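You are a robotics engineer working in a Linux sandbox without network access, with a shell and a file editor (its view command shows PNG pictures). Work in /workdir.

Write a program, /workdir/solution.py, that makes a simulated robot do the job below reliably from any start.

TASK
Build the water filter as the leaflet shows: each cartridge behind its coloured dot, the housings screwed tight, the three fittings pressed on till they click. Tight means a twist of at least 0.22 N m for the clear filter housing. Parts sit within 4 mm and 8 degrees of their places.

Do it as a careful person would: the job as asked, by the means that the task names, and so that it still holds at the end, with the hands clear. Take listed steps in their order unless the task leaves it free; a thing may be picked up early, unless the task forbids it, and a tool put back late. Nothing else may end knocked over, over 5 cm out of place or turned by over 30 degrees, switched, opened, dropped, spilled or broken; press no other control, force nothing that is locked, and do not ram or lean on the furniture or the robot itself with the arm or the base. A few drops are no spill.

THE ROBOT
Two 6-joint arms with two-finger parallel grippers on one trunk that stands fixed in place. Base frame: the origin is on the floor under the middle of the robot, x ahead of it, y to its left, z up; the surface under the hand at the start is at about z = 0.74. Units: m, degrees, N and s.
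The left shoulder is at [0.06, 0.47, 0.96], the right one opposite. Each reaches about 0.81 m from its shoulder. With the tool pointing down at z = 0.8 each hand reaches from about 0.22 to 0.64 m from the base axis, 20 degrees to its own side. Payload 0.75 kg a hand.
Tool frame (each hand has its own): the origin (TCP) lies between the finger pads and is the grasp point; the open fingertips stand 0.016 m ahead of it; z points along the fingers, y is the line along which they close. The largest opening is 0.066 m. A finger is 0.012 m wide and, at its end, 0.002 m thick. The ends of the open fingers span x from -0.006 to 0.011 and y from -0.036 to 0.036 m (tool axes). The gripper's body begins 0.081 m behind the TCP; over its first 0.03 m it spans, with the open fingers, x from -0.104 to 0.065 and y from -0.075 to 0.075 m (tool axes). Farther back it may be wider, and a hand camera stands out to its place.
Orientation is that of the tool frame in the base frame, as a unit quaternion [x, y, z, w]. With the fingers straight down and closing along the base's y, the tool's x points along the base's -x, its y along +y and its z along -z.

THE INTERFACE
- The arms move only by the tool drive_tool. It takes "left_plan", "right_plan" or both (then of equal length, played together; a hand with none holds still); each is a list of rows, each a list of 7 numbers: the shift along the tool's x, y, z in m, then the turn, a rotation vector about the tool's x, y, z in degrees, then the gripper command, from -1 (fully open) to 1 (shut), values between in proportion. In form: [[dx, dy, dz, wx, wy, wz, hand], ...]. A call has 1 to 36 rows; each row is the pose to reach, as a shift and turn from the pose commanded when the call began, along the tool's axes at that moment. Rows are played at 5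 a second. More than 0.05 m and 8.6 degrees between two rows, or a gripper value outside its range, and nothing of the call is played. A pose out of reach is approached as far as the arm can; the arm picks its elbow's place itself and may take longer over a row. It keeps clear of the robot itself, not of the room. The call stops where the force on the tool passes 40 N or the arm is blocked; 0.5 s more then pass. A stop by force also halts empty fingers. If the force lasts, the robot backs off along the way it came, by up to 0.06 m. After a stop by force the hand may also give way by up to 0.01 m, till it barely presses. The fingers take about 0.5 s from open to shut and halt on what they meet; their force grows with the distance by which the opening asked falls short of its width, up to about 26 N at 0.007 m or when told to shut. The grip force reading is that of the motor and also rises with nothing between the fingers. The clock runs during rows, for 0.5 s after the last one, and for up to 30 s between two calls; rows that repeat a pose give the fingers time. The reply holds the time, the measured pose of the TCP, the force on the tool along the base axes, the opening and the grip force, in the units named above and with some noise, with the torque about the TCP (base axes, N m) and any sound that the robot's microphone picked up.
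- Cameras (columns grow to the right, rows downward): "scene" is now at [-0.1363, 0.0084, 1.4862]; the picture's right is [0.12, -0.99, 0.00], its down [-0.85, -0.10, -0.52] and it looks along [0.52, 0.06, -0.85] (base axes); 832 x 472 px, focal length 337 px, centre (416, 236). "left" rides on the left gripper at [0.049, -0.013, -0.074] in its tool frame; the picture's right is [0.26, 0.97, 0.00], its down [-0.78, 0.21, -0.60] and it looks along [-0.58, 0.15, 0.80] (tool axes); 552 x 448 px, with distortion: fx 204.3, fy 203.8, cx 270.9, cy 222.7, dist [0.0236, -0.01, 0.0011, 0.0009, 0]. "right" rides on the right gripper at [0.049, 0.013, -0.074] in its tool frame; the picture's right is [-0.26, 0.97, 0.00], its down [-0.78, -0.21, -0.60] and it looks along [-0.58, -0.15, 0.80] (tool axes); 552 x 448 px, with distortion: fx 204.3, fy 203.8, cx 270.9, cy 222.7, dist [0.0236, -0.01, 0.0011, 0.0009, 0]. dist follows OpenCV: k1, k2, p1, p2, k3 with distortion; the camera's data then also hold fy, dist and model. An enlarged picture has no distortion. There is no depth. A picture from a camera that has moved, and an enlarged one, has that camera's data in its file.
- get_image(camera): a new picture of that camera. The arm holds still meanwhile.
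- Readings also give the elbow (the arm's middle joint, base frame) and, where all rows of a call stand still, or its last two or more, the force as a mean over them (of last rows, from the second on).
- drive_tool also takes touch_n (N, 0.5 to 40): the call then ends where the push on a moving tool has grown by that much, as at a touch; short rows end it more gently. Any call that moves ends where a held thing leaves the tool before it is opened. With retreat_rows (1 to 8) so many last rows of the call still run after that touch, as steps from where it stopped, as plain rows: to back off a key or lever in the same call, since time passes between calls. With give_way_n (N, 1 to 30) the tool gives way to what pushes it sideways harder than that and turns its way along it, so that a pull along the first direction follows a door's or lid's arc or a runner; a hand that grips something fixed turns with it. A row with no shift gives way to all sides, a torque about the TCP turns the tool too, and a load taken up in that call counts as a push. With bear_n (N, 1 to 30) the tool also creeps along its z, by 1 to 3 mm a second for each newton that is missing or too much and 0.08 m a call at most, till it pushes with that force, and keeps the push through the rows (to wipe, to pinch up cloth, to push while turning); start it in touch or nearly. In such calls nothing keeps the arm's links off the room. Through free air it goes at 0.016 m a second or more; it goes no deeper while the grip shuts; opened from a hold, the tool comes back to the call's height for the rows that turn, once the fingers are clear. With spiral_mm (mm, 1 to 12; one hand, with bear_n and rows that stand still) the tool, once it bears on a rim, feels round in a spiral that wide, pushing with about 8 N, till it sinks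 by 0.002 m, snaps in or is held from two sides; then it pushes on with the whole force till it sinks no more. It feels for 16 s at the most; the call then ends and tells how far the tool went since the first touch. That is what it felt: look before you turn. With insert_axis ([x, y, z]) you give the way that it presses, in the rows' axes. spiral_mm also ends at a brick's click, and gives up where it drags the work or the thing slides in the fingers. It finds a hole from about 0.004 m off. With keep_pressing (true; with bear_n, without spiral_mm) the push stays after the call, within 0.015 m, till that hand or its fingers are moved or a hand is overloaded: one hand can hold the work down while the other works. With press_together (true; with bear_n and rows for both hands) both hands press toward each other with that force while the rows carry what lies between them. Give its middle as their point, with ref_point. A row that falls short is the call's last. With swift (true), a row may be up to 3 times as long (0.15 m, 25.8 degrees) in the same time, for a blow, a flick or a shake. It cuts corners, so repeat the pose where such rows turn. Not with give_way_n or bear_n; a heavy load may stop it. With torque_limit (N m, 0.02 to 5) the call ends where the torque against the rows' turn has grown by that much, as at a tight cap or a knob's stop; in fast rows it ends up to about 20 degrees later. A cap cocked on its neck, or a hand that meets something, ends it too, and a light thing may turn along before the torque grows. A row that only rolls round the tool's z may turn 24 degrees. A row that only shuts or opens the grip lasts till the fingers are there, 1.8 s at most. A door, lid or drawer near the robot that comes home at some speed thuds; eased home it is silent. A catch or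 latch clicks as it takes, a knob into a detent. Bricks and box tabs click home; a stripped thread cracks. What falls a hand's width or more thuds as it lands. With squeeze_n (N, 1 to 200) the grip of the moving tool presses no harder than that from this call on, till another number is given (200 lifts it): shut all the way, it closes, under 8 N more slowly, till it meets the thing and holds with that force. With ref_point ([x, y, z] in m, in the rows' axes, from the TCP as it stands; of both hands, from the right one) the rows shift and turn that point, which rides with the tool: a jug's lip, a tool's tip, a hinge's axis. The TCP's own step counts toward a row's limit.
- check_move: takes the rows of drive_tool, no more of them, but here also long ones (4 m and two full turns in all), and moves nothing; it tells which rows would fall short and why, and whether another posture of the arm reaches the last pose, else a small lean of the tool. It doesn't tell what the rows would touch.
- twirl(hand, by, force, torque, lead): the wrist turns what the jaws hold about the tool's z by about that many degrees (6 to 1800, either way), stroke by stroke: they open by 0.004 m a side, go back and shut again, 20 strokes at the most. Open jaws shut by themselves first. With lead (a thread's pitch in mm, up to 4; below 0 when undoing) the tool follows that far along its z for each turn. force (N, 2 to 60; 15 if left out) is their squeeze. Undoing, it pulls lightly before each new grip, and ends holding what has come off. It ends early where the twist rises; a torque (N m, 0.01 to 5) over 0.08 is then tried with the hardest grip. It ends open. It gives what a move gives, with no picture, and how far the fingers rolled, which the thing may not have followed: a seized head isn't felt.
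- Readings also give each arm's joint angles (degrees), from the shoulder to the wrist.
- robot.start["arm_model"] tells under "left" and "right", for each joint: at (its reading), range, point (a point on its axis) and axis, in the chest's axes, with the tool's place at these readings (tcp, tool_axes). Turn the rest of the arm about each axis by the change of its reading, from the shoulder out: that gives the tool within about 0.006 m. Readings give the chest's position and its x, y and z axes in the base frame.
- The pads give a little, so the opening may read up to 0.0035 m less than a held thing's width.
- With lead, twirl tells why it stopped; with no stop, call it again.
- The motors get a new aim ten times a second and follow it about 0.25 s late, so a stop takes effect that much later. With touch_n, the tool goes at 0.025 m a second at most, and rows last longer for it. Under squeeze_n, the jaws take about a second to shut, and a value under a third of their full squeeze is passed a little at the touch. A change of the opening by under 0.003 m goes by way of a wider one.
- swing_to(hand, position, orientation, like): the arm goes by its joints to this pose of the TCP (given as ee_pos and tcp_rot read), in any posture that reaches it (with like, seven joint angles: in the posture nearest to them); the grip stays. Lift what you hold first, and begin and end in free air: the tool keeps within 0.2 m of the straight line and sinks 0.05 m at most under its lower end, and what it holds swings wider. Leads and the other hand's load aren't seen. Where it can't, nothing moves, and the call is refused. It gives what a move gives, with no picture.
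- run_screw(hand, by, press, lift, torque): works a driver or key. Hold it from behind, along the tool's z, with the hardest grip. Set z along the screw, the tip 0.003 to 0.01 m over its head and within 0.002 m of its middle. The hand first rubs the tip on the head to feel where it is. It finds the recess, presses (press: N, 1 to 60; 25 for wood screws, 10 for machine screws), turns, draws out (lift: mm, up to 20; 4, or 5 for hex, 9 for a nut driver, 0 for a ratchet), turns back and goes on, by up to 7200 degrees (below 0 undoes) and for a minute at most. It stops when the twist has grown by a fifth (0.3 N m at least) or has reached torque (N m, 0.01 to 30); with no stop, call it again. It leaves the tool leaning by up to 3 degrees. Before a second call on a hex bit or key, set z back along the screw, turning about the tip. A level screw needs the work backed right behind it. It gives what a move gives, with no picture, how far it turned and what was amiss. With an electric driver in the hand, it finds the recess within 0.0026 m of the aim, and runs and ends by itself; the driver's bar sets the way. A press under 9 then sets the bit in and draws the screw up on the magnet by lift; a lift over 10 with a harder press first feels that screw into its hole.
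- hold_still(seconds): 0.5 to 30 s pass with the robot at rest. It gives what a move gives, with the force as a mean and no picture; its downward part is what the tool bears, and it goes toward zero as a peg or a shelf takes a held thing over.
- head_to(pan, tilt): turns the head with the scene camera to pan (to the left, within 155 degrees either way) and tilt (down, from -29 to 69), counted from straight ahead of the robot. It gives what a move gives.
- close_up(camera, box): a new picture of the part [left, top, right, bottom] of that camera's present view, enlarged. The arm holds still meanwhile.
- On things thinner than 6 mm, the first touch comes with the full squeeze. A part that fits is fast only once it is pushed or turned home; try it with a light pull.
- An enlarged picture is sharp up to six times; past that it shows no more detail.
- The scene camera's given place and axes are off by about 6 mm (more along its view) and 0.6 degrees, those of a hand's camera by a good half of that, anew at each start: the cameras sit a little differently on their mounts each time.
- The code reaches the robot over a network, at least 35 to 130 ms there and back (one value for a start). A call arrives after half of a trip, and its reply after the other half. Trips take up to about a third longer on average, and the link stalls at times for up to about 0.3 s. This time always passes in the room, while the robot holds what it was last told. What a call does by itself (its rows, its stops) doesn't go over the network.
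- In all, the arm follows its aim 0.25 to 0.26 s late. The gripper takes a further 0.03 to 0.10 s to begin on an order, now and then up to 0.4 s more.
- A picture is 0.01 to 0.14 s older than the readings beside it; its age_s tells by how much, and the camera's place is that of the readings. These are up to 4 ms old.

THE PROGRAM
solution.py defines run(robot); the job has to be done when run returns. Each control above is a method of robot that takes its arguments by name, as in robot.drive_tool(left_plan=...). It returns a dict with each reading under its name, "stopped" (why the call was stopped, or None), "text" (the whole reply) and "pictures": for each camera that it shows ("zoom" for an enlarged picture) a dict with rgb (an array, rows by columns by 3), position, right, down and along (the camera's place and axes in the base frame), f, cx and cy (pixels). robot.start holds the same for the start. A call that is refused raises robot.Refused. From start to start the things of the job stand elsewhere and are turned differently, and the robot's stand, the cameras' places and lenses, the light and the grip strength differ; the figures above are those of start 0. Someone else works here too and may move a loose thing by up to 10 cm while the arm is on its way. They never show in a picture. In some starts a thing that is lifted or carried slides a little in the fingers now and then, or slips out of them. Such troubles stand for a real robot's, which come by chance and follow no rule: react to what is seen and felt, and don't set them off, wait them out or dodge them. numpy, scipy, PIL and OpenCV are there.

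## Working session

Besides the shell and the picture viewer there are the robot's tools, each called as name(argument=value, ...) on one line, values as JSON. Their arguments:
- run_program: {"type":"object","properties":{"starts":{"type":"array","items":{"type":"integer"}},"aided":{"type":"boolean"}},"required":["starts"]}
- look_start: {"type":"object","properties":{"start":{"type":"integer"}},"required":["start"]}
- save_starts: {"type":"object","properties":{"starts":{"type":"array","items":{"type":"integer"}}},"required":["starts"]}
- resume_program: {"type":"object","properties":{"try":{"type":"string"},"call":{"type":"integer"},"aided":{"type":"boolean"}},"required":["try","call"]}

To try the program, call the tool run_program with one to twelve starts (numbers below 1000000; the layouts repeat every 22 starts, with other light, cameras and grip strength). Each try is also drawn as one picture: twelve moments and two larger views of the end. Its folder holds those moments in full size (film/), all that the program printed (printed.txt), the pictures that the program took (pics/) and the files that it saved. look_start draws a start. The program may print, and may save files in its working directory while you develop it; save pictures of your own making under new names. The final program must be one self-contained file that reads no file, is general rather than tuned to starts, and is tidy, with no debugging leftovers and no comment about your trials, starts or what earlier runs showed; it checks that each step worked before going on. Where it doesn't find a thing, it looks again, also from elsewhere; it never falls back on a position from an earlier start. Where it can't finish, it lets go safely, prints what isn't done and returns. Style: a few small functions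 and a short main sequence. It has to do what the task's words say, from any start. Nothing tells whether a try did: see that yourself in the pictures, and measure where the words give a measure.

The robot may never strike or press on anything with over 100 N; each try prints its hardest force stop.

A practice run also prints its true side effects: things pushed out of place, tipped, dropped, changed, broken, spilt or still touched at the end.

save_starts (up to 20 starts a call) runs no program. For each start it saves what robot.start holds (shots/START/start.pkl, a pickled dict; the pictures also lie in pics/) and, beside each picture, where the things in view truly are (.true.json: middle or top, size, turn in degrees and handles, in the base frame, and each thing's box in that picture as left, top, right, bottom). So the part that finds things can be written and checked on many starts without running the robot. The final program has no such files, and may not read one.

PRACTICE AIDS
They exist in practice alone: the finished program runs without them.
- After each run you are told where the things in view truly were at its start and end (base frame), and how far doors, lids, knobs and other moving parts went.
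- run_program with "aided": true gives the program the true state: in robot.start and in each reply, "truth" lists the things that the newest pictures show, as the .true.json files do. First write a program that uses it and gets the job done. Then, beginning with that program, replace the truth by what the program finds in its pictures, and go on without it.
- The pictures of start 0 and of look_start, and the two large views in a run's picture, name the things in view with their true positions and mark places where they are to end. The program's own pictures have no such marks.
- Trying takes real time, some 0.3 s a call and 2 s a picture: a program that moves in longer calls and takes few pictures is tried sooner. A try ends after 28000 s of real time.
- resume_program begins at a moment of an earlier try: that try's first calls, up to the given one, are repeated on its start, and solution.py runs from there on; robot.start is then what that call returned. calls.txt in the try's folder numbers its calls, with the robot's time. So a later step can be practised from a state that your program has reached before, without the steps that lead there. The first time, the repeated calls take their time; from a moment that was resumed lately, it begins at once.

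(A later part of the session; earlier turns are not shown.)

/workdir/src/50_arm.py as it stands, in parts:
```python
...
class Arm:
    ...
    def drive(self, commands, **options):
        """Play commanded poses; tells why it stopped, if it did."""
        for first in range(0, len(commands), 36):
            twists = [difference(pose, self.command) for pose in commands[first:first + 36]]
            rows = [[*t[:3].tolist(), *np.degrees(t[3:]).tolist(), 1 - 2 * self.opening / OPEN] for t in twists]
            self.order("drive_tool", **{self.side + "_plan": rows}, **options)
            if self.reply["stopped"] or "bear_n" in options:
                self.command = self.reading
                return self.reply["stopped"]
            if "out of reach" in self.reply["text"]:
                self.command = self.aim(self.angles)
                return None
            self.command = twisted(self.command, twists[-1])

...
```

```bash
cd /workdir; sed -n '/^#558 STEP/,/^#802 STEP/p' runs/031_start91/log.txt | grep -v "judge" | sed -E 's/ housing OK//; s/drive_tool//; s/stopped in //; s/the torque grew by the amount asked/TORQ/' | cut -c1-150 | head -110
```

```text
#558 STEP 12 screw housing real 1966 s
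#558 STROKES left 60.0 [330. 300.]
#565   fit180 left q0.20 n76 chi0.8 [-0.6 -1.  -0.9  0.2 -0.1 -0.1]
#565   fit181 left q0.20 n76 chi0.7 [-0.6 -1.  -0.9  0.2 -0.1 -0.2]
#570   stroke 30 sum 30 False 
#572   fit182 left q0.31 n120 chi0.5 [-0.4 -0.4 -0.4  0.1  0.1 -0. ]
#572   fit183 left q0.31 n120 chi0.4 [-0.4 -0.4 -0.4  0.1  0.1 -0.1]
#576   stroke 30 sum 60 False 
#578   fit184 left q0.33 n125 chi0.6 [ 0.5 -0.6  0.   0.1  0.  -0.1]
#578   fit185 left q0.33 n125 chi0.3 [ 0.5 -0.6  0.   0.1  0.1 -0.2]
#583   stroke 30 sum 90 False 
#585   fit186 left q0.31 n126 chi0.7 [ 0.1 -1.1 -0.2  0.   0.1 -0.1]
#585   fit187 left q0.32 n126 chi0.3 [ 0.1 -1.1 -0.2  0.   0.1 -0.3]
#589   stroke 30 sum 119 False 
#591   fit188 left q0.32 n122 chi0.8 [ 0.7 -1.1 -0.1  0.   0.1 -0.1]
#591   fit189 left q0.33 n122 chi0.4 [ 0.7 -1.1 -0.1  0.   0.1 -0.3]
#595   stroke 30 sum 149 False 
#597   fit190 left q0.31 n124 chi0.7 [ 1.1 -0.7  0.1  0.  -0.1 -0.1]
#597   fit191 left q0.31 n124 chi0.3 [ 1.1 -0.7  0.1  0.1 -0.  -0.3]
#601   stroke 30 sum 179 False 
#603   fit192 left q0.33 n125 chi0.7 [ 0.4 -0.9 -0.2 -0.   0.2 -0.1]
#603   fit193 left q0.33 n125 chi0.5 [ 0.4 -0.9 -0.2  0.   0.2 -0.2]
#607   stroke 30 sum 209 False 
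#609   fit194 left q0.31 n125 chi0.5 [ 0.3 -0.2 -0.5  0.1 -0.  -0. ]
#609   fit195 left q0.31 n125 chi0.5 [ 0.3 -0.2 -0.5  0.1 -0.  -0.1]
#613   stroke 30 sum 239 False 
#615   fit196 left q0.32 n123 chi1.0 [ 0.8 -1.5  0.3 -0.   0.1 -0.2]
#615   fit197 left q0.33 n123 chi0.5 [ 0.8 -1.5  0.3 -0.   0.1 -0.4]
#619   stroke 30 sum 269 False 
#621   fit198 left q0.30 n122 chi0.6 [ 0.8 -0.5 -0.2  0.   0.  -0.1]
#621   fit199 left q0.30 n122 chi0.3 [ 0.8 -0.5 -0.2  0.   0.  -0.2]
#625   stroke 30 sum 299 False 
#627   fit200 left q0.31 n124 chi0.8 [ 1.2 -0.7 -0.1  0.  -0.  -0.1]
#627   fit201 left q0.32 n124 chi0.3 [ 1.2 -0.7 -0.1  0.1 -0.  -0.3]
#631   stroke 30 sum 328 False 
#633   fit202 left q0.33 n125 chi1.0 [ 1.  -1.5 -0.2 -0.   0.1 -0.2]
#633   fit203 left q0.33 n125 chi0.5 [ 1.  -1.5 -0.2  0.   0.1 -0.4]
#637   stroke 30 sum 358 False 
#639   fit204 left q0.32 n124 chi1.0 [ 0.9 -1.5  0.  -0.   0.  -0.2]
#639   fit205 left q0.33 n124 chi0.4 [ 0.9 -1.5  0.   0.   0.1 -0.4]
#643   stroke 29 sum 387 False 
#645   fit206 left q0.32 n126 chi1.2 [ 1.5 -1.7  0.3  0.  -0.1 -0.2]
#645   fit207 left q0.32 n127 chi0.6 [ 1.5 -1.6  0.3  0.1 -0.1 -0.5]
#651   stroke 30 sum 417 False 
#653   fit208 left q0.32 n120 chi1.2 [ 1.9 -1.1 -0.4  0.  -0.1 -0.2]
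#653   fit209 left q0.32 n120 chi0.6 [ 1.9 -1.1 -0.4  0.1 -0.  -0.4]
#658   stroke 30 sum 447 False 
#660   fit210 left q0.31 n127 chi1.3 [ 1.3 -2.  -0.1 -0.   0.1 -0.2]
#660   fit211 left q0.31 n127 chi0.6 [ 1.3 -2.  -0.1  0.   0.1 -0.5]
#664   stroke 30 sum 477 False 
#666   fit212 left q0.32 n119 chi1.7 [ 1.9 -2.7  0.  -0.1 -0.  -0.3]
#666   fit213 left q0.33 n118 chi0.7 [ 1.9 -2.7  0.   0.   0.  -0.7]
#670   stroke 30 sum 507 False 
#672   fit214 left q0.33 n117 chi1.7 [ 2.3 -2.2  0.  -0.  -0.1 -0.3]
#672   fit215 left q0.34 n117 chi0.7 [ 2.4 -2.2  0.   0.  -0.1 -0.7]
#676   stroke 30 sum 536 False 
#678   fit216 left q0.32 n122 chi1.8 [ 2.4 -2.3 -0.1  0.  -0.1 -0.3]
#678   fit217 left q0.33 n122 chi0.7 [ 2.4 -2.3 -0.1  0.1 -0.1 -0.7]
#682   stroke 30 sum 566 False 
#684   fit218 left q0.35 n127 chi1.6 [ 2.2 -1.9  0.1 -0.   0.  -0.2]
#684   fit219 left q0.36 n127 chi0.6 [ 2.1 -1.9  0.2  0.1  0.1 -0.6]
#688   stroke 30 sum 596 False 
#690   fit220 left q0.30 n118 chi1.0 [ 1.8 -0.5 -0.1 -0.  -0.1 -0.1]
#690   fit221 left q0.30 n118 chi0.4 [ 1.8 -0.5 -0.1  0.  -0.  -0.3]
#694   stroke 30 sum 626 False 
#696   fit222 left q0.34 n120 chi1.1 [ 1.8  0.6 -0.1 -0.   0.   0. ]
#696   fit223 left q0.35 n120 chi0.5 [ 1.8  0.5 -0.1 -0.   0.1 -0. ]
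#700   stroke 29 sum 655 False 
#702   fit224 left q0.34 n124 chi1.0 [1.5 0.8 0.1 0.  0.  0. ]
#702   fit225 left q0.34 n124 chi0.4 [ 1.4  0.8  0.1 -0.   0.1  0.1]
#706   stroke 30 sum 685 False 
#708   fit226 left q0.31 n124 chi1.0 [ 1.7 -0.5  0.2 -0.  -0.  -0.1]
#708   fit227 left q0.32 n124 chi0.4 [ 1.7 -0.5  0.2 -0.   0.  -0.2]
#712   stroke 30 sum 714 False 
#714   fit228 left q0.35 n124 chi1.1 [ 1.7  0.4 -0.2 -0.   0.  -0. ]
#714   fit229 left q0.35 n124 chi0.5 [ 1.7  0.4 -0.2 -0.   0.1 -0.1]
#718   stroke 29 sum 744 False 
#720   fit230 left q0.35 n122 chi1.4 [ 2.5 -0.8  0.3 -0.1 -0.  -0.1]
#724   stroke 30 sum 774 False 
#726   fit231 left q0.33 n123 chi1.0 [ 0.2  1.3  0.3 -0.1  0.1  0.2]
#726   fit232 left q0.33 n123 chi0.6 [ 0.2  1.3  0.3 -0.1  0.1  0.3]
#730   stroke 30 sum 804 False 
#732   fit233 left q0.35 n123 chi1.0 [ 1.8 -0.6  0.  -0.1 -0.  -0.1]
#736   stroke 29 sum 834 False 
#738   fit234 left q0.36 n123 chi1.4 [ 2.  -1.8  0.1 -0.1 -0.  -0.2]
#742   stroke 30 sum 863 False 
#744   fit235 left q0.35 n121 chi0.7 [ 0.2  0.8  0.1 -0.1  0.1  0.1]
#750   stroke 30 sum 893 False 
#752   fit236 left q0.35 n118 chi1.3 [ 1.5  1.6 -0.2  0.   0.   0.1]
#752   fit237 left q0.35 n118 chi0.6 [ 1.5  1.6 -0.2 -0.   0.1  0.2]
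#756   stroke 30 sum 923 False 
#758   fit238 left q0.36 n123 chi1.1 [ 2.  -0.2 -0.3 -0.  -0.1 -0.1]
#762   stroke 30 sum 953 False 
#764   fit239 left q0.35 n122 chi0.8 [ 0.9  0.2  0.4 -0.1  0.1  0. ]
#768   stroke 30 sum 982 False 
#770   fit240 left q0.34 n121 chi1.0 [ 1.5  0.9 -0.2  0.1  0.   0. ]
#770   fit241 left q0.34 n121 chi0.5 [ 1.5  0.9 -0.2  0.1  0.   0. ]
#774   stroke 30 sum 1012 False 
#776   fit242 left q0.35 n123 chi1.1 [ 2.  -0.4 -0.1 -0.  -0.  -0.1]
#776   fit243 left q0.35 n123 chi0.5 [ 2.  -0.4 -0.1 -0.  -0.  -0.2]
#780   stroke 30 sum 1042 False 
#782   fit244 left q0.30 n122 chi0.9 [ 1.2  0.6 -0.2 -0.   0.1  0. ]
#782   fit245 left q0.31 n122 chi0.5 [ 1.2  0.6 -0.2 -0.   0.1  0. ]
#785      ['row 6 (left hand): TORQ C=M']
#786   stroke 29 sum 1071 True 
#788   fit246 left q0.25 n82 chi1.2 [ 2.   0.7 -0.6  0.1 -0.  -0. ]
#788   fit247 left q0.26 n82 chi0.7 [ 1.9  0.7 -0.6  0.   0.  -0. ]
#792      ['row 3 (left hand): TORQ C=M']
#793   stroke 3 sum 1074 True 
#795   fit248 left q0.27 n122 chi1.4 [-0.1  2.  -0.7  0.2  0.   0.2]
```

```bash
cd /workdir; sed -n '/^#690 STEP/,/^#951 STEP/p' runs/031_start105/log.txt | grep -v "judge" | sed -E 's/ housing OK//; s/drive_tool//; s/stopped in //; s/the torque grew by the amount asked/TORQ/' | cut -c1-130 | awk 'NR<30 || NR>70' | head -70; grep -h "STROKES" runs/031_start*/log.txt | cut -d' ' -f3- | sort | uniq -c | sort -k1nr | head -40 | tr '\n' ';'
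```

```text
#690 STEP 12 screw housing real 2277 s
#690 STROKES left 60.0 [350. 290.]
#697   fit210 left q0.24 n67 chi0.6 [-0.3 -1.  -0.3  0.1  0.1 -0.1]
#697   fit211 left q0.24 n67 chi0.4 [-0.3 -1.1 -0.3  0.1  0.1 -0.3]
#701   stroke 60 sum 60 False 
#703   fit212 left q0.36 n114 chi0.6 [-0.2 -0.3  0.2  0.3  0.1 -0.1]
#708   stroke 61 sum 121 False 
#710   fit213 left q0.22 n103 chi1.2 [-0.1  1.8 -1.2  0.2  0.1  0.1]
#710   fit214 left q0.27 n104 chi1.5 [ 3.3 -3.4 -1.4  0.1  0.1 -0.9]
#715   stroke 61 sum 182 False 
#717   fit215 left q0.39 n117 chi1.8 [ 2.   3.   0.8  0.  -0.   0.4]
#722   stroke 61 sum 243 False 
#724   fit216 left q0.39 n98 chi1.7 [ 1.4  2.8  1.   0.1 -0.   0.3]
#728   stroke 61 sum 304 False 
#730   fit217 left q0.40 n98 chi2.6 [1.6 4.8 1.1 0.1 0.  0.5]
#734   stroke 61 sum 366 False 
#736   fit218 left q0.25 n114 chi2.6 [ 2.4  4.6 -0.8  0.2 -0.1  0.4]
#736   fit219 left q0.26 n114 chi1.2 [ 2.4  4.5 -0.9  0.  -0.   0.9]
#741   stroke 61 sum 427 False 
#743   fit220 left q0.32 n112 chi2.3 [1.5 4.3 0.7 0.2 0.1 0.4]
#743   fit221 left q0.32 n112 chi1.1 [1.5 4.3 0.7 0.1 0.1 0.9]
#748   stroke 61 sum 487 False 
#750   fit222 left q0.39 n100 chi2.3 [ 2.1  3.8  1.1  0.1 -0.   0.4]
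#754   stroke 61 sum 548 False 
#756   fit223 left q0.40 n102 chi2.1 [ 1.6  3.4  1.3  0.  -0.1  0.3]
#760   stroke 61 sum 609 False 
#762   fit224 left q0.39 n115 chi1.8 [1.9 2.8 0.9 0.1 0.  0.2]
#766   stroke 61 sum 670 False 
#768   fit225 left q0.41 n120 chi2.0 [ 1.5  3.3  1.   0.  -0.   0.3]
#859   fit246 left q0.26 n118 chi1.1 [ 1.2  1.4 -0.5  0.1 -0.   0.1]
#859   fit247 left q0.26 n118 chi0.5 [ 1.2  1.4 -0.5  0.   0.   0.3]
#871   lower x12 [-0.2  3.9 -0.5] [-48.  63.  48.  65.  38. -85.] lead [  0.2 -25.   -9.2   3.8  -5.7  -5.7] F [ 0.5 -0.8  1. ]
#873      ["left hand out of reach, : row 7 (row 7: the arm can't take that pose from this posture; short by 0.005 m and 5.0 degre
#874   stroke 30 sum 1085 False 
#876   fit248 left q0.28 n116 chi1.3 [ 1.4  2.  -0.1  0.1 -0.1  0.2]
#876   fit249 left q0.27 n116 chi0.6 [ 1.4  2.  -0.1  0.1 -0.1  0.4]
#888   lower x12 [-1.6  3.8 -3.2] [-48.  63.  49.  65.  38. -85.] lead [  0.2 -25.  -10.9   4.4  -5.7  -5.7] F [ 0.6 -3.1  1.4]
#890      ["left hand out of reach, : row 7 (row 7: the arm can't take that pose from this posture; short by 0.005 m and 5.0 degre
#891   stroke 29 sum 1114 False 
#893   fit250 left q0.27 n115 chi1.8 [ 2.   2.5 -0.   0.   0.   0.2]
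#893   fit251 left q0.27 n115 chi0.7 [ 1.9  2.5 -0.  -0.   0.   0.5]
#905   lower x12 [-0.4  4.  -2.5] [-48.  62.  49.  65.  38. -85.] lead [  0.8 -25.  -13.9   4.9  -5.7  -5.7] F [-1.4 -1.7  1.2]
#908   stroke 61 sum 1176 False 
#910   fit252 left q0.35 n112 chi3.9 [ 4.9  6.2 -0.2  0.4 -0.1  0.4]
#910   fit253 left q0.34 n112 chi1.7 [ 4.8  6.1 -0.2  0.2  0.   1.1]
#922   lower x12 [-0.5  4.5 -0.4] [-48.  61.  51.  66.  37. -86.] lead [  0.1 -25.  -14.    4.9  -5.7  -5.7] F [-1.1 -2.   1.7]
#924      ['row 12 (left hand): TORQ C=M']
#925   stroke 50 sum 1226 True 
#926      ["left hand out of reach, : row 7 (row 7: the arm can't take that pose from this posture; short by 0.003 m and 5.0 degre
#927   fit254 left housing BAD q0.13 n80 chi2.3 [-3.2  2.2 -1.3 -0.1 -0.1  0.4]
#927   fit255 left q0.19 n74 chi2.9 [ 5.  12.3  0.7 -0.3 -0.3  2.7]
#936      ['row 3 (left hand): TORQ C=M']
#937   stroke 2 sum 1228 True 
#939   fit256 left q0.39 n82 chi0.6 [-0.5  0.4  0.5 -0.   0.1  0.2]
#948      ['row 4 (left hand): TORQ C=M']
#949   stroke 11 sum 1239 True 
#951   fit257 left q0.31 n119 chi0.8 [-0.1  1.  -1.2  0.1  0.1  0. ]
#951 STEP 13 install housing real 3573 s
      3 right 30.0 [ 90. -10.];      2 left 35.0 [ 10. -90.];      2 right 15.0 [110.  10.];      2 right 15.0 [130.  30.];      2 right 40.0 [90.  0.];      1 left 15.0 [   0. -100.];      1 left 15.0 [330. 230.];      1 left 15.0 [340. 240.];      1 left 20.0 [350. 250.];      1 left 25.0 [   0. -100.];      1 left 25.0 [ 10. -90.];      1 left 30.0 [ 10. -90.];      1 left 35.0 [   0. -100.];      1 left 35.0 [  0. -90.];      1 left 40.0 [   0. -100.];      1 left 40.0 [  0. -80.];      1 left 40.0 [  0. -90.];      1 left 45.0 [  0. -90.];      1 left 45.0 [350. 280.];      1 left 60.0 [330. 300.];      1 left 60.0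 [350. 290.];      1 right 15.0 [ 90. -10.];      1 right 25.0 [ 80. -20.];      1 right 25.0 [100.   0.];      1 right 30.0 [100.   0.];      1 right 35.0 [ 80. -20.];      1 right 35.0 [ 90. -10.];      1 right 45.0 [70.  0.];      1 right 45.0 [90.  0.];      1 right 50.0 [80. 10.];
```

```bash
cd /workdir; sed -n '/^#923 STEP/,$p' runs/031_start91/log.txt | grep -v "judge" | cut -c1-210 | head -44; echo; grep -B22 -A14 "does not sit right" runs/031_start105/log.txt | grep -v judge | cut -c1-170
```

```text
#923 STEP 15 install elbow real 3451 s
#927 PLAN elbow RELAY  [393.9  93.7 740. ] yaw 36 left [  0. 340.  60.] [356.3  59.1 740. ] pick cost 0.3 of 14.9
#931   fit294 left elbow OK q0.44 n201 chi0.7 [ 0.4  1.7 -0.3  0.3 -0.1  0.9]
#933   fit295 left elbow OK q0.43 n206 chi0.6 [ 0.5  0.7 -0.3  0.1 -0.1 -0.1]
#936   fit296 left elbow OK q0.33 n152 chi2.5 [ 0.3  1.2 -1.6  0.1  1.  -0.1]
#936   fit297 left elbow OK q0.36 n152 chi1.5 [ 0.5  1.3 -2.   0.3  0.9 -0.1]
#937 in hand [ 2.3  0.2 11.8] 0.0198
#939   carried elbow foot at 59 sag 10
#941   fit298 left elbow OK q0.39 n135 chi0.8 [ 0.4  0.2 -0.7  0.5 -0.1 -0. ]
#942   bear 2 foot in base [-233.6  180.5    4.9] tool yaw 45 slid [ 0.4  0.2 -0.7  0.5 -0.1 -0. ]
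#943   sunk [-234.4  180.5   -1.8] [ 0.2 -0.5  5.1] 0.0198
#949 PLAN elbow direct left [ 55. 230.  45.] [394.  95. 740.] pick cost 1.2 of 10.2
#953   fit299 left elbow OK q0.44 n212 chi1.1 [-1.1 -1.9  1.  -0.1 -0.2  0.7]
#955   fit300 left elbow OK q0.41 n248 chi1.1 [0.  0.6 0.1 0.  0.3 0.2]
#962   fit301 left elbow OK q0.54 n190 chi2.4 [ 0.3 -1.3 -0.1  0.4 -0.9  5. ]
#963 in hand [ 3.1  0.1 10.9] 0.0201
#965   carried elbow foot at 72 sag 12
#966     drive_tool ['left hand out of reach, : row 3 (row 3: joint 2 at its end (1 is at the shoulder); short by 0.009 m and 2.0 degrees)']
#967   fit302 left elbow OK q0.57 n87 chi0.5 [ 0.1  0.2  0.1 -0.2  0.6  0. ]
#967   fit303 left base OK q0.36 n251 chi0.6 [ 0.1 -0.1  0.1  0.2 -0.  -0.1]
#967   seen [-54.2 106.7  67.9] lean [ 0.6 -0. ]
#968     drive_tool ['left hand out of reach, : row 1 (row 1: joint 2 at its end (1 is at the shoulder); short by 0.007 m and 0.0 degrees)']
#969     drive_tool ['left hand out of reach, : row 1 (row 1: joint 2 at its end (1 is at the shoulder); short by 0.006 m and 0.0 degrees)']
#970   fit304 left elbow OK q0.64 n139 chi0.4 [-0.1 -0.3 -0.  -0.2  0.1 -0.6]
#970   fit305 left base OK q0.36 n213 chi0.9 [0.4 0.1 0.2 0.  0.1 0.1]
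#970   seen [-54.6 107.4  59.3] lean [-0.  -0.1]
#971     drive_tool ['left hand out of reach, : row 1 (row 1: joint 2 at its end (1 is at the shoulder); short by 0.006 m and 0.0 degrees)']
#972     drive_tool ['left hand out of reach, : row 1 (row 1: joint 2 at its end (1 is at the shoulder); short by 0.006 m and 0.0 degrees)']
#973     drive_tool ['left hand out of reach, : row 1 (row 1: joint 2 at its end (1 is at the shoulder); short by 0.005 m and 0.0 degrees)']
#974     drive_tool ['left hand out of reach, : row 1 (row 1: joint 2 at its end (1 is at the shoulder); short by 0.005 m and 0.0 degrees)']
#975     drive_tool ['left hand out of reach, : row 1 (row 1: joint 2 at its end (1 is at the shoulder); short by 0.008 m and 0.0 degrees)']
#976     drive_tool ['left hand out of reach, : row 1 (row 1: joint 2 at its end (1 is at the shoulder); short by 0.008 m and 0.0 degrees)']
#977     drive_tool ['left hand out of reach, : row 1 (row 1: joint 2 at its end (1 is at the shoulder); short by 0.008 m and 0.0 degrees)']
#978     drive_tool ['left hand out of reach, : row 1 (row 1: joint 2 at its end (1 is at the shoulder); short by 0.008 m and 0.0 degrees)']
#979     drive_tool ['left hand out of reach, : row 1 (row 1: joint 2 at its end (1 is at the shoulder); short by 0.008 m and 0.0 degrees)']
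#980     drive_tool ['left hand out of reach, : row 1 (row 1: joint 2 at its end (1 is at the shoulder); short by 0.007 m and 0.0 degrees)']
#981     drive_tool ['left hand out of reach, : row 1 (row 1: joint 2 at its end (1 is at the shoulder); short by 0.007 m and 0.0 degrees)']
#982     drive_tool ['left hand out of reach, : row 1 (row 1: joint 2 at its end (1 is at the shoulder); short by 0.006 m and 1.0 degrees)']
#982   lower x12 [-11.7   7.8   4.9] [-31.  82.  23. -56.  59.  87.] lead [ 3.5 -2.9 12.  -0.8 -1.3  0.5] F [ 1.4 -1.2 -0.2]
#982 PRINT setback: the hand does not get where it should
#984   carried elbow foot at 78 sag 22
#986   fit306 left elbow OK q0.63 n139 chi0.0 [-0.  0. -0. -0.  0.  0.]
#987   bear 2 foot in base [-134.8  171.5    5.8] tool yaw -86 slid [-0.  -0.1  0.1 -0.5  0.7 -0.5]
#988   sunk [-132.3  171.2    0.3] [-4.1  2.1  4.7] 0.0201

#1173   sits [ 0.6  0.7 -3.6  0.3 -0.  -1.8]
#1173 STEP 16 install knob real 4398 s
#1177 PLAN knob direct right [ 35. 120. 230.] [ 423.7 -383.7  740. ] pick cost 1.1 of 4.8
#1181   fit323 right knob OK q0.53 n111 chi1.8 [-3.4  3.4 -2.  -0.   0.1 -0. ]
#1183   fit324 right knob OK q0.55 n147 chi0.5 [-0.3  0.4 -0.3 -0.1 -0.   0. ]
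#1188   fit325 right knob OK q0.57 n130 chi1.8 [ 1.9  0.8  0.1 -0.5 -0.2  0. ]
#1189 in hand [ 3.1 -1.5 10.6] 0.0241
#1191   carried knob foot at 188 sag 11
#1193   fit326 right knob OK q0.64 n43 chi0.3 [ 0.2  0.2 -0.1  0.1  0.2  0. ]
#1193   fit327 right base OK q0.27 n270 chi1.7 [-1.7 -2.   0.8  0.2 -0.1  0. ]
#1193   fit328 right base OK q0.28 n271 chi1.1 [-1.7 -2.1  0.8  0.3 -0.1  0.1]
#1193   seen [-39.7 -37.7  67.9] lean [-0.3 -0.2]
#1195   fit329 right knob OK q0.60 n111 chi0.2 [ 0.1 -0.1 -0.1  0.4 -0.2  0. ]
#1195   fit330 right base OK q0.52 n168 chi1.1 [-0.5  0.3  0.1  0.2 -0.1  0.1]
#1195   seen [-42.1 -39.5  48.8] lean [-0.1  0.6]
#1200   bear 12 foot in base [-41.7 -39.6  42.7] tool yaw -26 slid [ 0.2 -0.  -0.1  0.5 -0.  -0. ]
#1201     drive_tool ['the right tool went since the first touch: [0.0, -0.0004, -0.0011]', 'heard: snap', 'stopped in row 6 (right hand): sank C=M']
#1201   sunk [-40.1 -41.1  26.6] [-1.1 -1.5  3. ] 0.0241
#1203   sits [-0.9  1.6 -1.6  0.7  0.8  0.4]
#1204   fit331 right base OK q0.23 n358 chi0.6 [ 0.5 -0.5  0.1  0.1 -0.1 -0.1]
#1204   fit332 right base OK q0.23 n356 chi0.3 [ 0.6 -0.5  0.1  0.1 -0.  -0.2]
#1205   fit333 right knob OK q0.51 n139 chi5.4 [ 1.   1.  -5.5 -0.1 -0.2  0.1]
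#1205 PRINT setback: the knob does not sit right
#1211   fit334 scene base OK q0.33 n748 chi0.7 [ 0.6  0.8 -0.2  0.  -0.1 -0.1]
#1211 PLAN knob direct right [ 35.  50. 340.] [ 564.2 -101.1  763.2] pick cost 2.6 of 6.2
#1215   fit335 right knob OK q0.49 n116 chi2.7 [-3.3 -1.3  3.3 -0.  -0.  -0. ]
#1217   fit336 right knob OK q0.52 n157 chi0.9 [-0.1 -0.2  0.7  0.  -0.1 -0. ]
#1220   fit337 right knob OK q0.52 n120 chi0.8 [-0.3 -0.   0.5  0.1 -0.3  0. ]
#1221     drive_tool ['heard: pop']
#1221 in hand [ 1.8 -1.6 10.8] 0.0235
#1223   carried knob foot at 147 sag 24
#1225   fit338 right knob OK q0.55 n33 chi0.4 [-0.1  0.3  0.1 -0.1  0.3 -0. ]
#1225   fit339 right base OK q0.29 n499 chi1.6 [-2.1 -1.1 -0.6  0.  -0.1 -0.2]
#1225   fit340 right base OK q0.30 n499 chi0.8 [-2.1 -1.1 -0.5  0.  -0.1 -0.2]
#1225   seen [-38.4 -38.2  82.8] lean [-2.  -0.7]
#1227   fit341 right knob OK q0.67 n103 chi0.7 [-0.  -0.4  0.1 -0.6  1.2  0. ]
#1227   fit342 right base OK q0.42 n130 chi1.1 [-0.5 -0.  -0.3 -0.2 -0.2  0. ]
```

```bash
cd /workdir; grep -B14 -A9 "does not sit right" runs/031_start106/log.txt | grep -v judge | cut -c1-170; echo;  grep -B14 -A16 "slipped out" runs/031_start88/log.txt | grep -v judge | cut -c1-170; grep -B5 -A3 "no way" runs/031_start105/log.txt | cut -c1-150
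```

```text
#193 in hand [ 2.8  0.2 12.3] 0.0335
#195   carried black cartridge foot at 123 sag 12
#197   fit58 left black cartridge OK q0.58 n86 chi0.5 [ 0.  -0.2 -0.2 -0.5  0.3 -0. ]
#197   fit59 left base OK q0.50 n331 chi0.2 [-0.3  0.2  0.   0.  -0.1  0. ]
#197   seen [23.4  0.5 81. ] lean [ 0.2 -0.4]
#199   fit60 left black cartridge OK q0.53 n118 chi0.3 [-0.3 -0.2  0.1 -0.1  0.2  0. ]
#199   fit61 left base OK q0.45 n254 chi0.7 [-0.6  0.   0.1  0.   0.1 -0. ]
#199   seen [23.7  0.8 63. ] lean [ 0. -0.]
#202   bear 3 foot in base [22.3  0.2 59.7] tool yaw -39 slid [-0.3 -0.4 -0.1 -0.6  0.4 -0. ]
#203   sunk [23.6 -1.2 43.4] [-1.4  1.8  2.4] 0.0336
#205   sits [ 0.7  1.2 -0.5  0.3 -0.3 -0.1]
#206   fit62 left base OK q0.54 n251 chi0.3 [ 0.4 -0.   0.1  0.  -0.   0. ]
#207   fit63 left black cartridge OK q0.25 n125 chi3.9 [-0.6 -0.7 -3.3  2.1 -1.1 -0.1]
#207   fit64 left black cartridge OK q0.56 n125 chi1.7 [-1.5 -2.3 -5.6 -0.2  0.2 -0. ]
#207 PRINT setback: the black cartridge does not sit right
#212   fit65 scene base OK q0.45 n607 chi0.6 [-0.9  0.3  0.  -0.  -0.1 -0.1]
#212 PLAN black cartridge direct left [ 35. 320.   0.] [561.   31.5 778. ] pick cost 0.7 of 3.4
#216   fit66 left black cartridge OK q0.49 n156 chi3.9 [ 1.5  2.3  5.7  0.1 -0.2 -0. ]
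#218   fit67 left black cartridge OK q0.50 n121 chi0.6 [ 0.5  0.7  0.4  0.   0.  -0. ]
#221   fit68 left black cartridge OK q0.50 n95 chi0.9 [ 0.   0.7  0.5 -0.1 -0.2  0. ]
#222 in hand [ 3.   0.1 10.9] 0.0332
#224   carried black cartridge foot at 73 sag 28
#226   fit69 left black cartridge OK q0.30 n86 chi0.6 [ 0.5  0.4 -0.1 -0.4  0.1 -0. ]
#226   fit70 left black cartridge OK q0.27 n87 chi0.6 [ 0.7  0.6  0.5 -0.3 -0.1 -0. ]

#261   sunk [23.  82.3 44.4] [-0.7 -1.3  2.9] 0.0335
#263   sits [-0.3 -0.4  0.5 -0.3 -0.1  0. ]
#264   fit77 left base OK q0.45 n390 chi0.5 [-0.  -0.3 -0.3 -0.1  0.1 -0.1]
#265   fit78 left white cartridge OK q0.34 n160 chi1.1 [-0.8 -0.2  0.4  0.5  0.   0. ]
#265   fit79 left white cartridge OK q0.35 n161 chi0.5 [-1.2 -0.8  0.4  0.1  0.3  0. ]
#265   sits [-0.6 -0.1  0.3  0.5  0.  -0. ]
#265 STEP 5 install green cartridge real 876 s
#269 PLAN green cartridge direct left [ 50.  60. 300.] [536.  339.9 740. ] pick cost 0.8 of 6.0
#273   fit80 left green cartridge OK q0.48 n110 chi0.6 [ 0.9 -1.6  0.2  0.1  0.1 -0. ]
#275   fit81 left green cartridge OK q0.44 n142 chi1.2 [ 0.7  1.4 -0.9 -0.1  0.   0. ]
#281   fit82 left green cartridge OK q0.55 n98 chi1.0 [ 0.4 -0.1 -0.6 -0.5  0.2 -0. ]
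#282 in hand [ 3.3  0.1 12.1] 0.0335
#283     drive_tool ['stopped in row 7 (left hand): the held thing left the tool C=M']
#283 PRINT setback: the part has slipped out of the fingers
#283 FORGET green cartridge [536.6 341.2 881.9]
#288   fit83 scene base OK q0.38 n835 chi0.9 [-0.  -0.4  0.  -0.2 -0.1  0. ]
#289   fit84 scene green cartridge BAD q0.14 n146 chi0.7 [0.  0.  0.2 2.9 0.  0. ]
#289 FORGET green cartridge [527.6  -6.7 783.5]
#291 PLAN green cartridge direct left [ 50.  60. 300.] [530.5 346.4 740. ] pick cost 0.8 of 6.0
#295   fit85 left green cartridge OK q0.46 n109 chi0.4 [-0.4 -1.4  0.3  0.1 -0.  -0. ]
#297   fit86 left green cartridge OK q0.44 n142 chi0.8 [-0.2  0.6 -0.6 -0.1  0.1 -0. ]
#300   fit87 left green cartridge OK q0.59 n96 chi1.0 [ 0.8  0.5 -0.5 -0.3  0.2  0. ]
#301 in hand [ 3.4  0.1 12.8] 0.0337
#303   carried green cartridge foot at 187 sag 13
#305   fit88 left green cartridge OK q0.40 n91 chi0.8 [ 0.2  0.3 -0.3  1.  -0.2  0. ]
#143 in hand [ 2.3 -1.5 11.4] 0.02
#147   carried elbow foot at 190 sag 11
#149   fit35 right elbow OK q0.43 n152 chi0.8 [-0.3 -0.5  0.1 -0.1 -0.8  0.8]
#150   bear 2 foot in base [-194.9 -166.5    5.7] tool yaw -22 slid [-0.2 -0.4  0.1 -0.1 -0.8  0.8]
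#151   sunk [-194.4 -166.5   -0.2] [-1.3 -0.9  3.8] 0.02
#157 PRINT setback: no way is found to carry the ring
#160   fit36 scene base OK q0.55 n370 chi0.4 [-0.3 -0.8 -0.   0.1  0.   0.1]
#161 PLAN ring direct left [ 50. 230.  80.] [406.1 169.5 740. ] pick cost 2.8 of 13.1
#165   fit37 left ring OK q0.55 n322 chi1.3 [ 3.9  0.9 -1.7  0.   0.1 -0.1]
```

```bash
cd /workdir && wc -l src/*.py
```

```text
   26 src/00_head.py
   85 src/10_geometry.py
   83 src/20_edges.py
  119 src/25_shapes.py
  140 src/30_picture.py
   72 src/35_detect.py
  116 src/40_belief.py
  154 src/50_arm.py
  103 src/60_plan.py
  136 src/70_bench.py
  121 src/75_survey.py
  316 src/80_handle.py
   93 src/90_run.py
 1564 total
```

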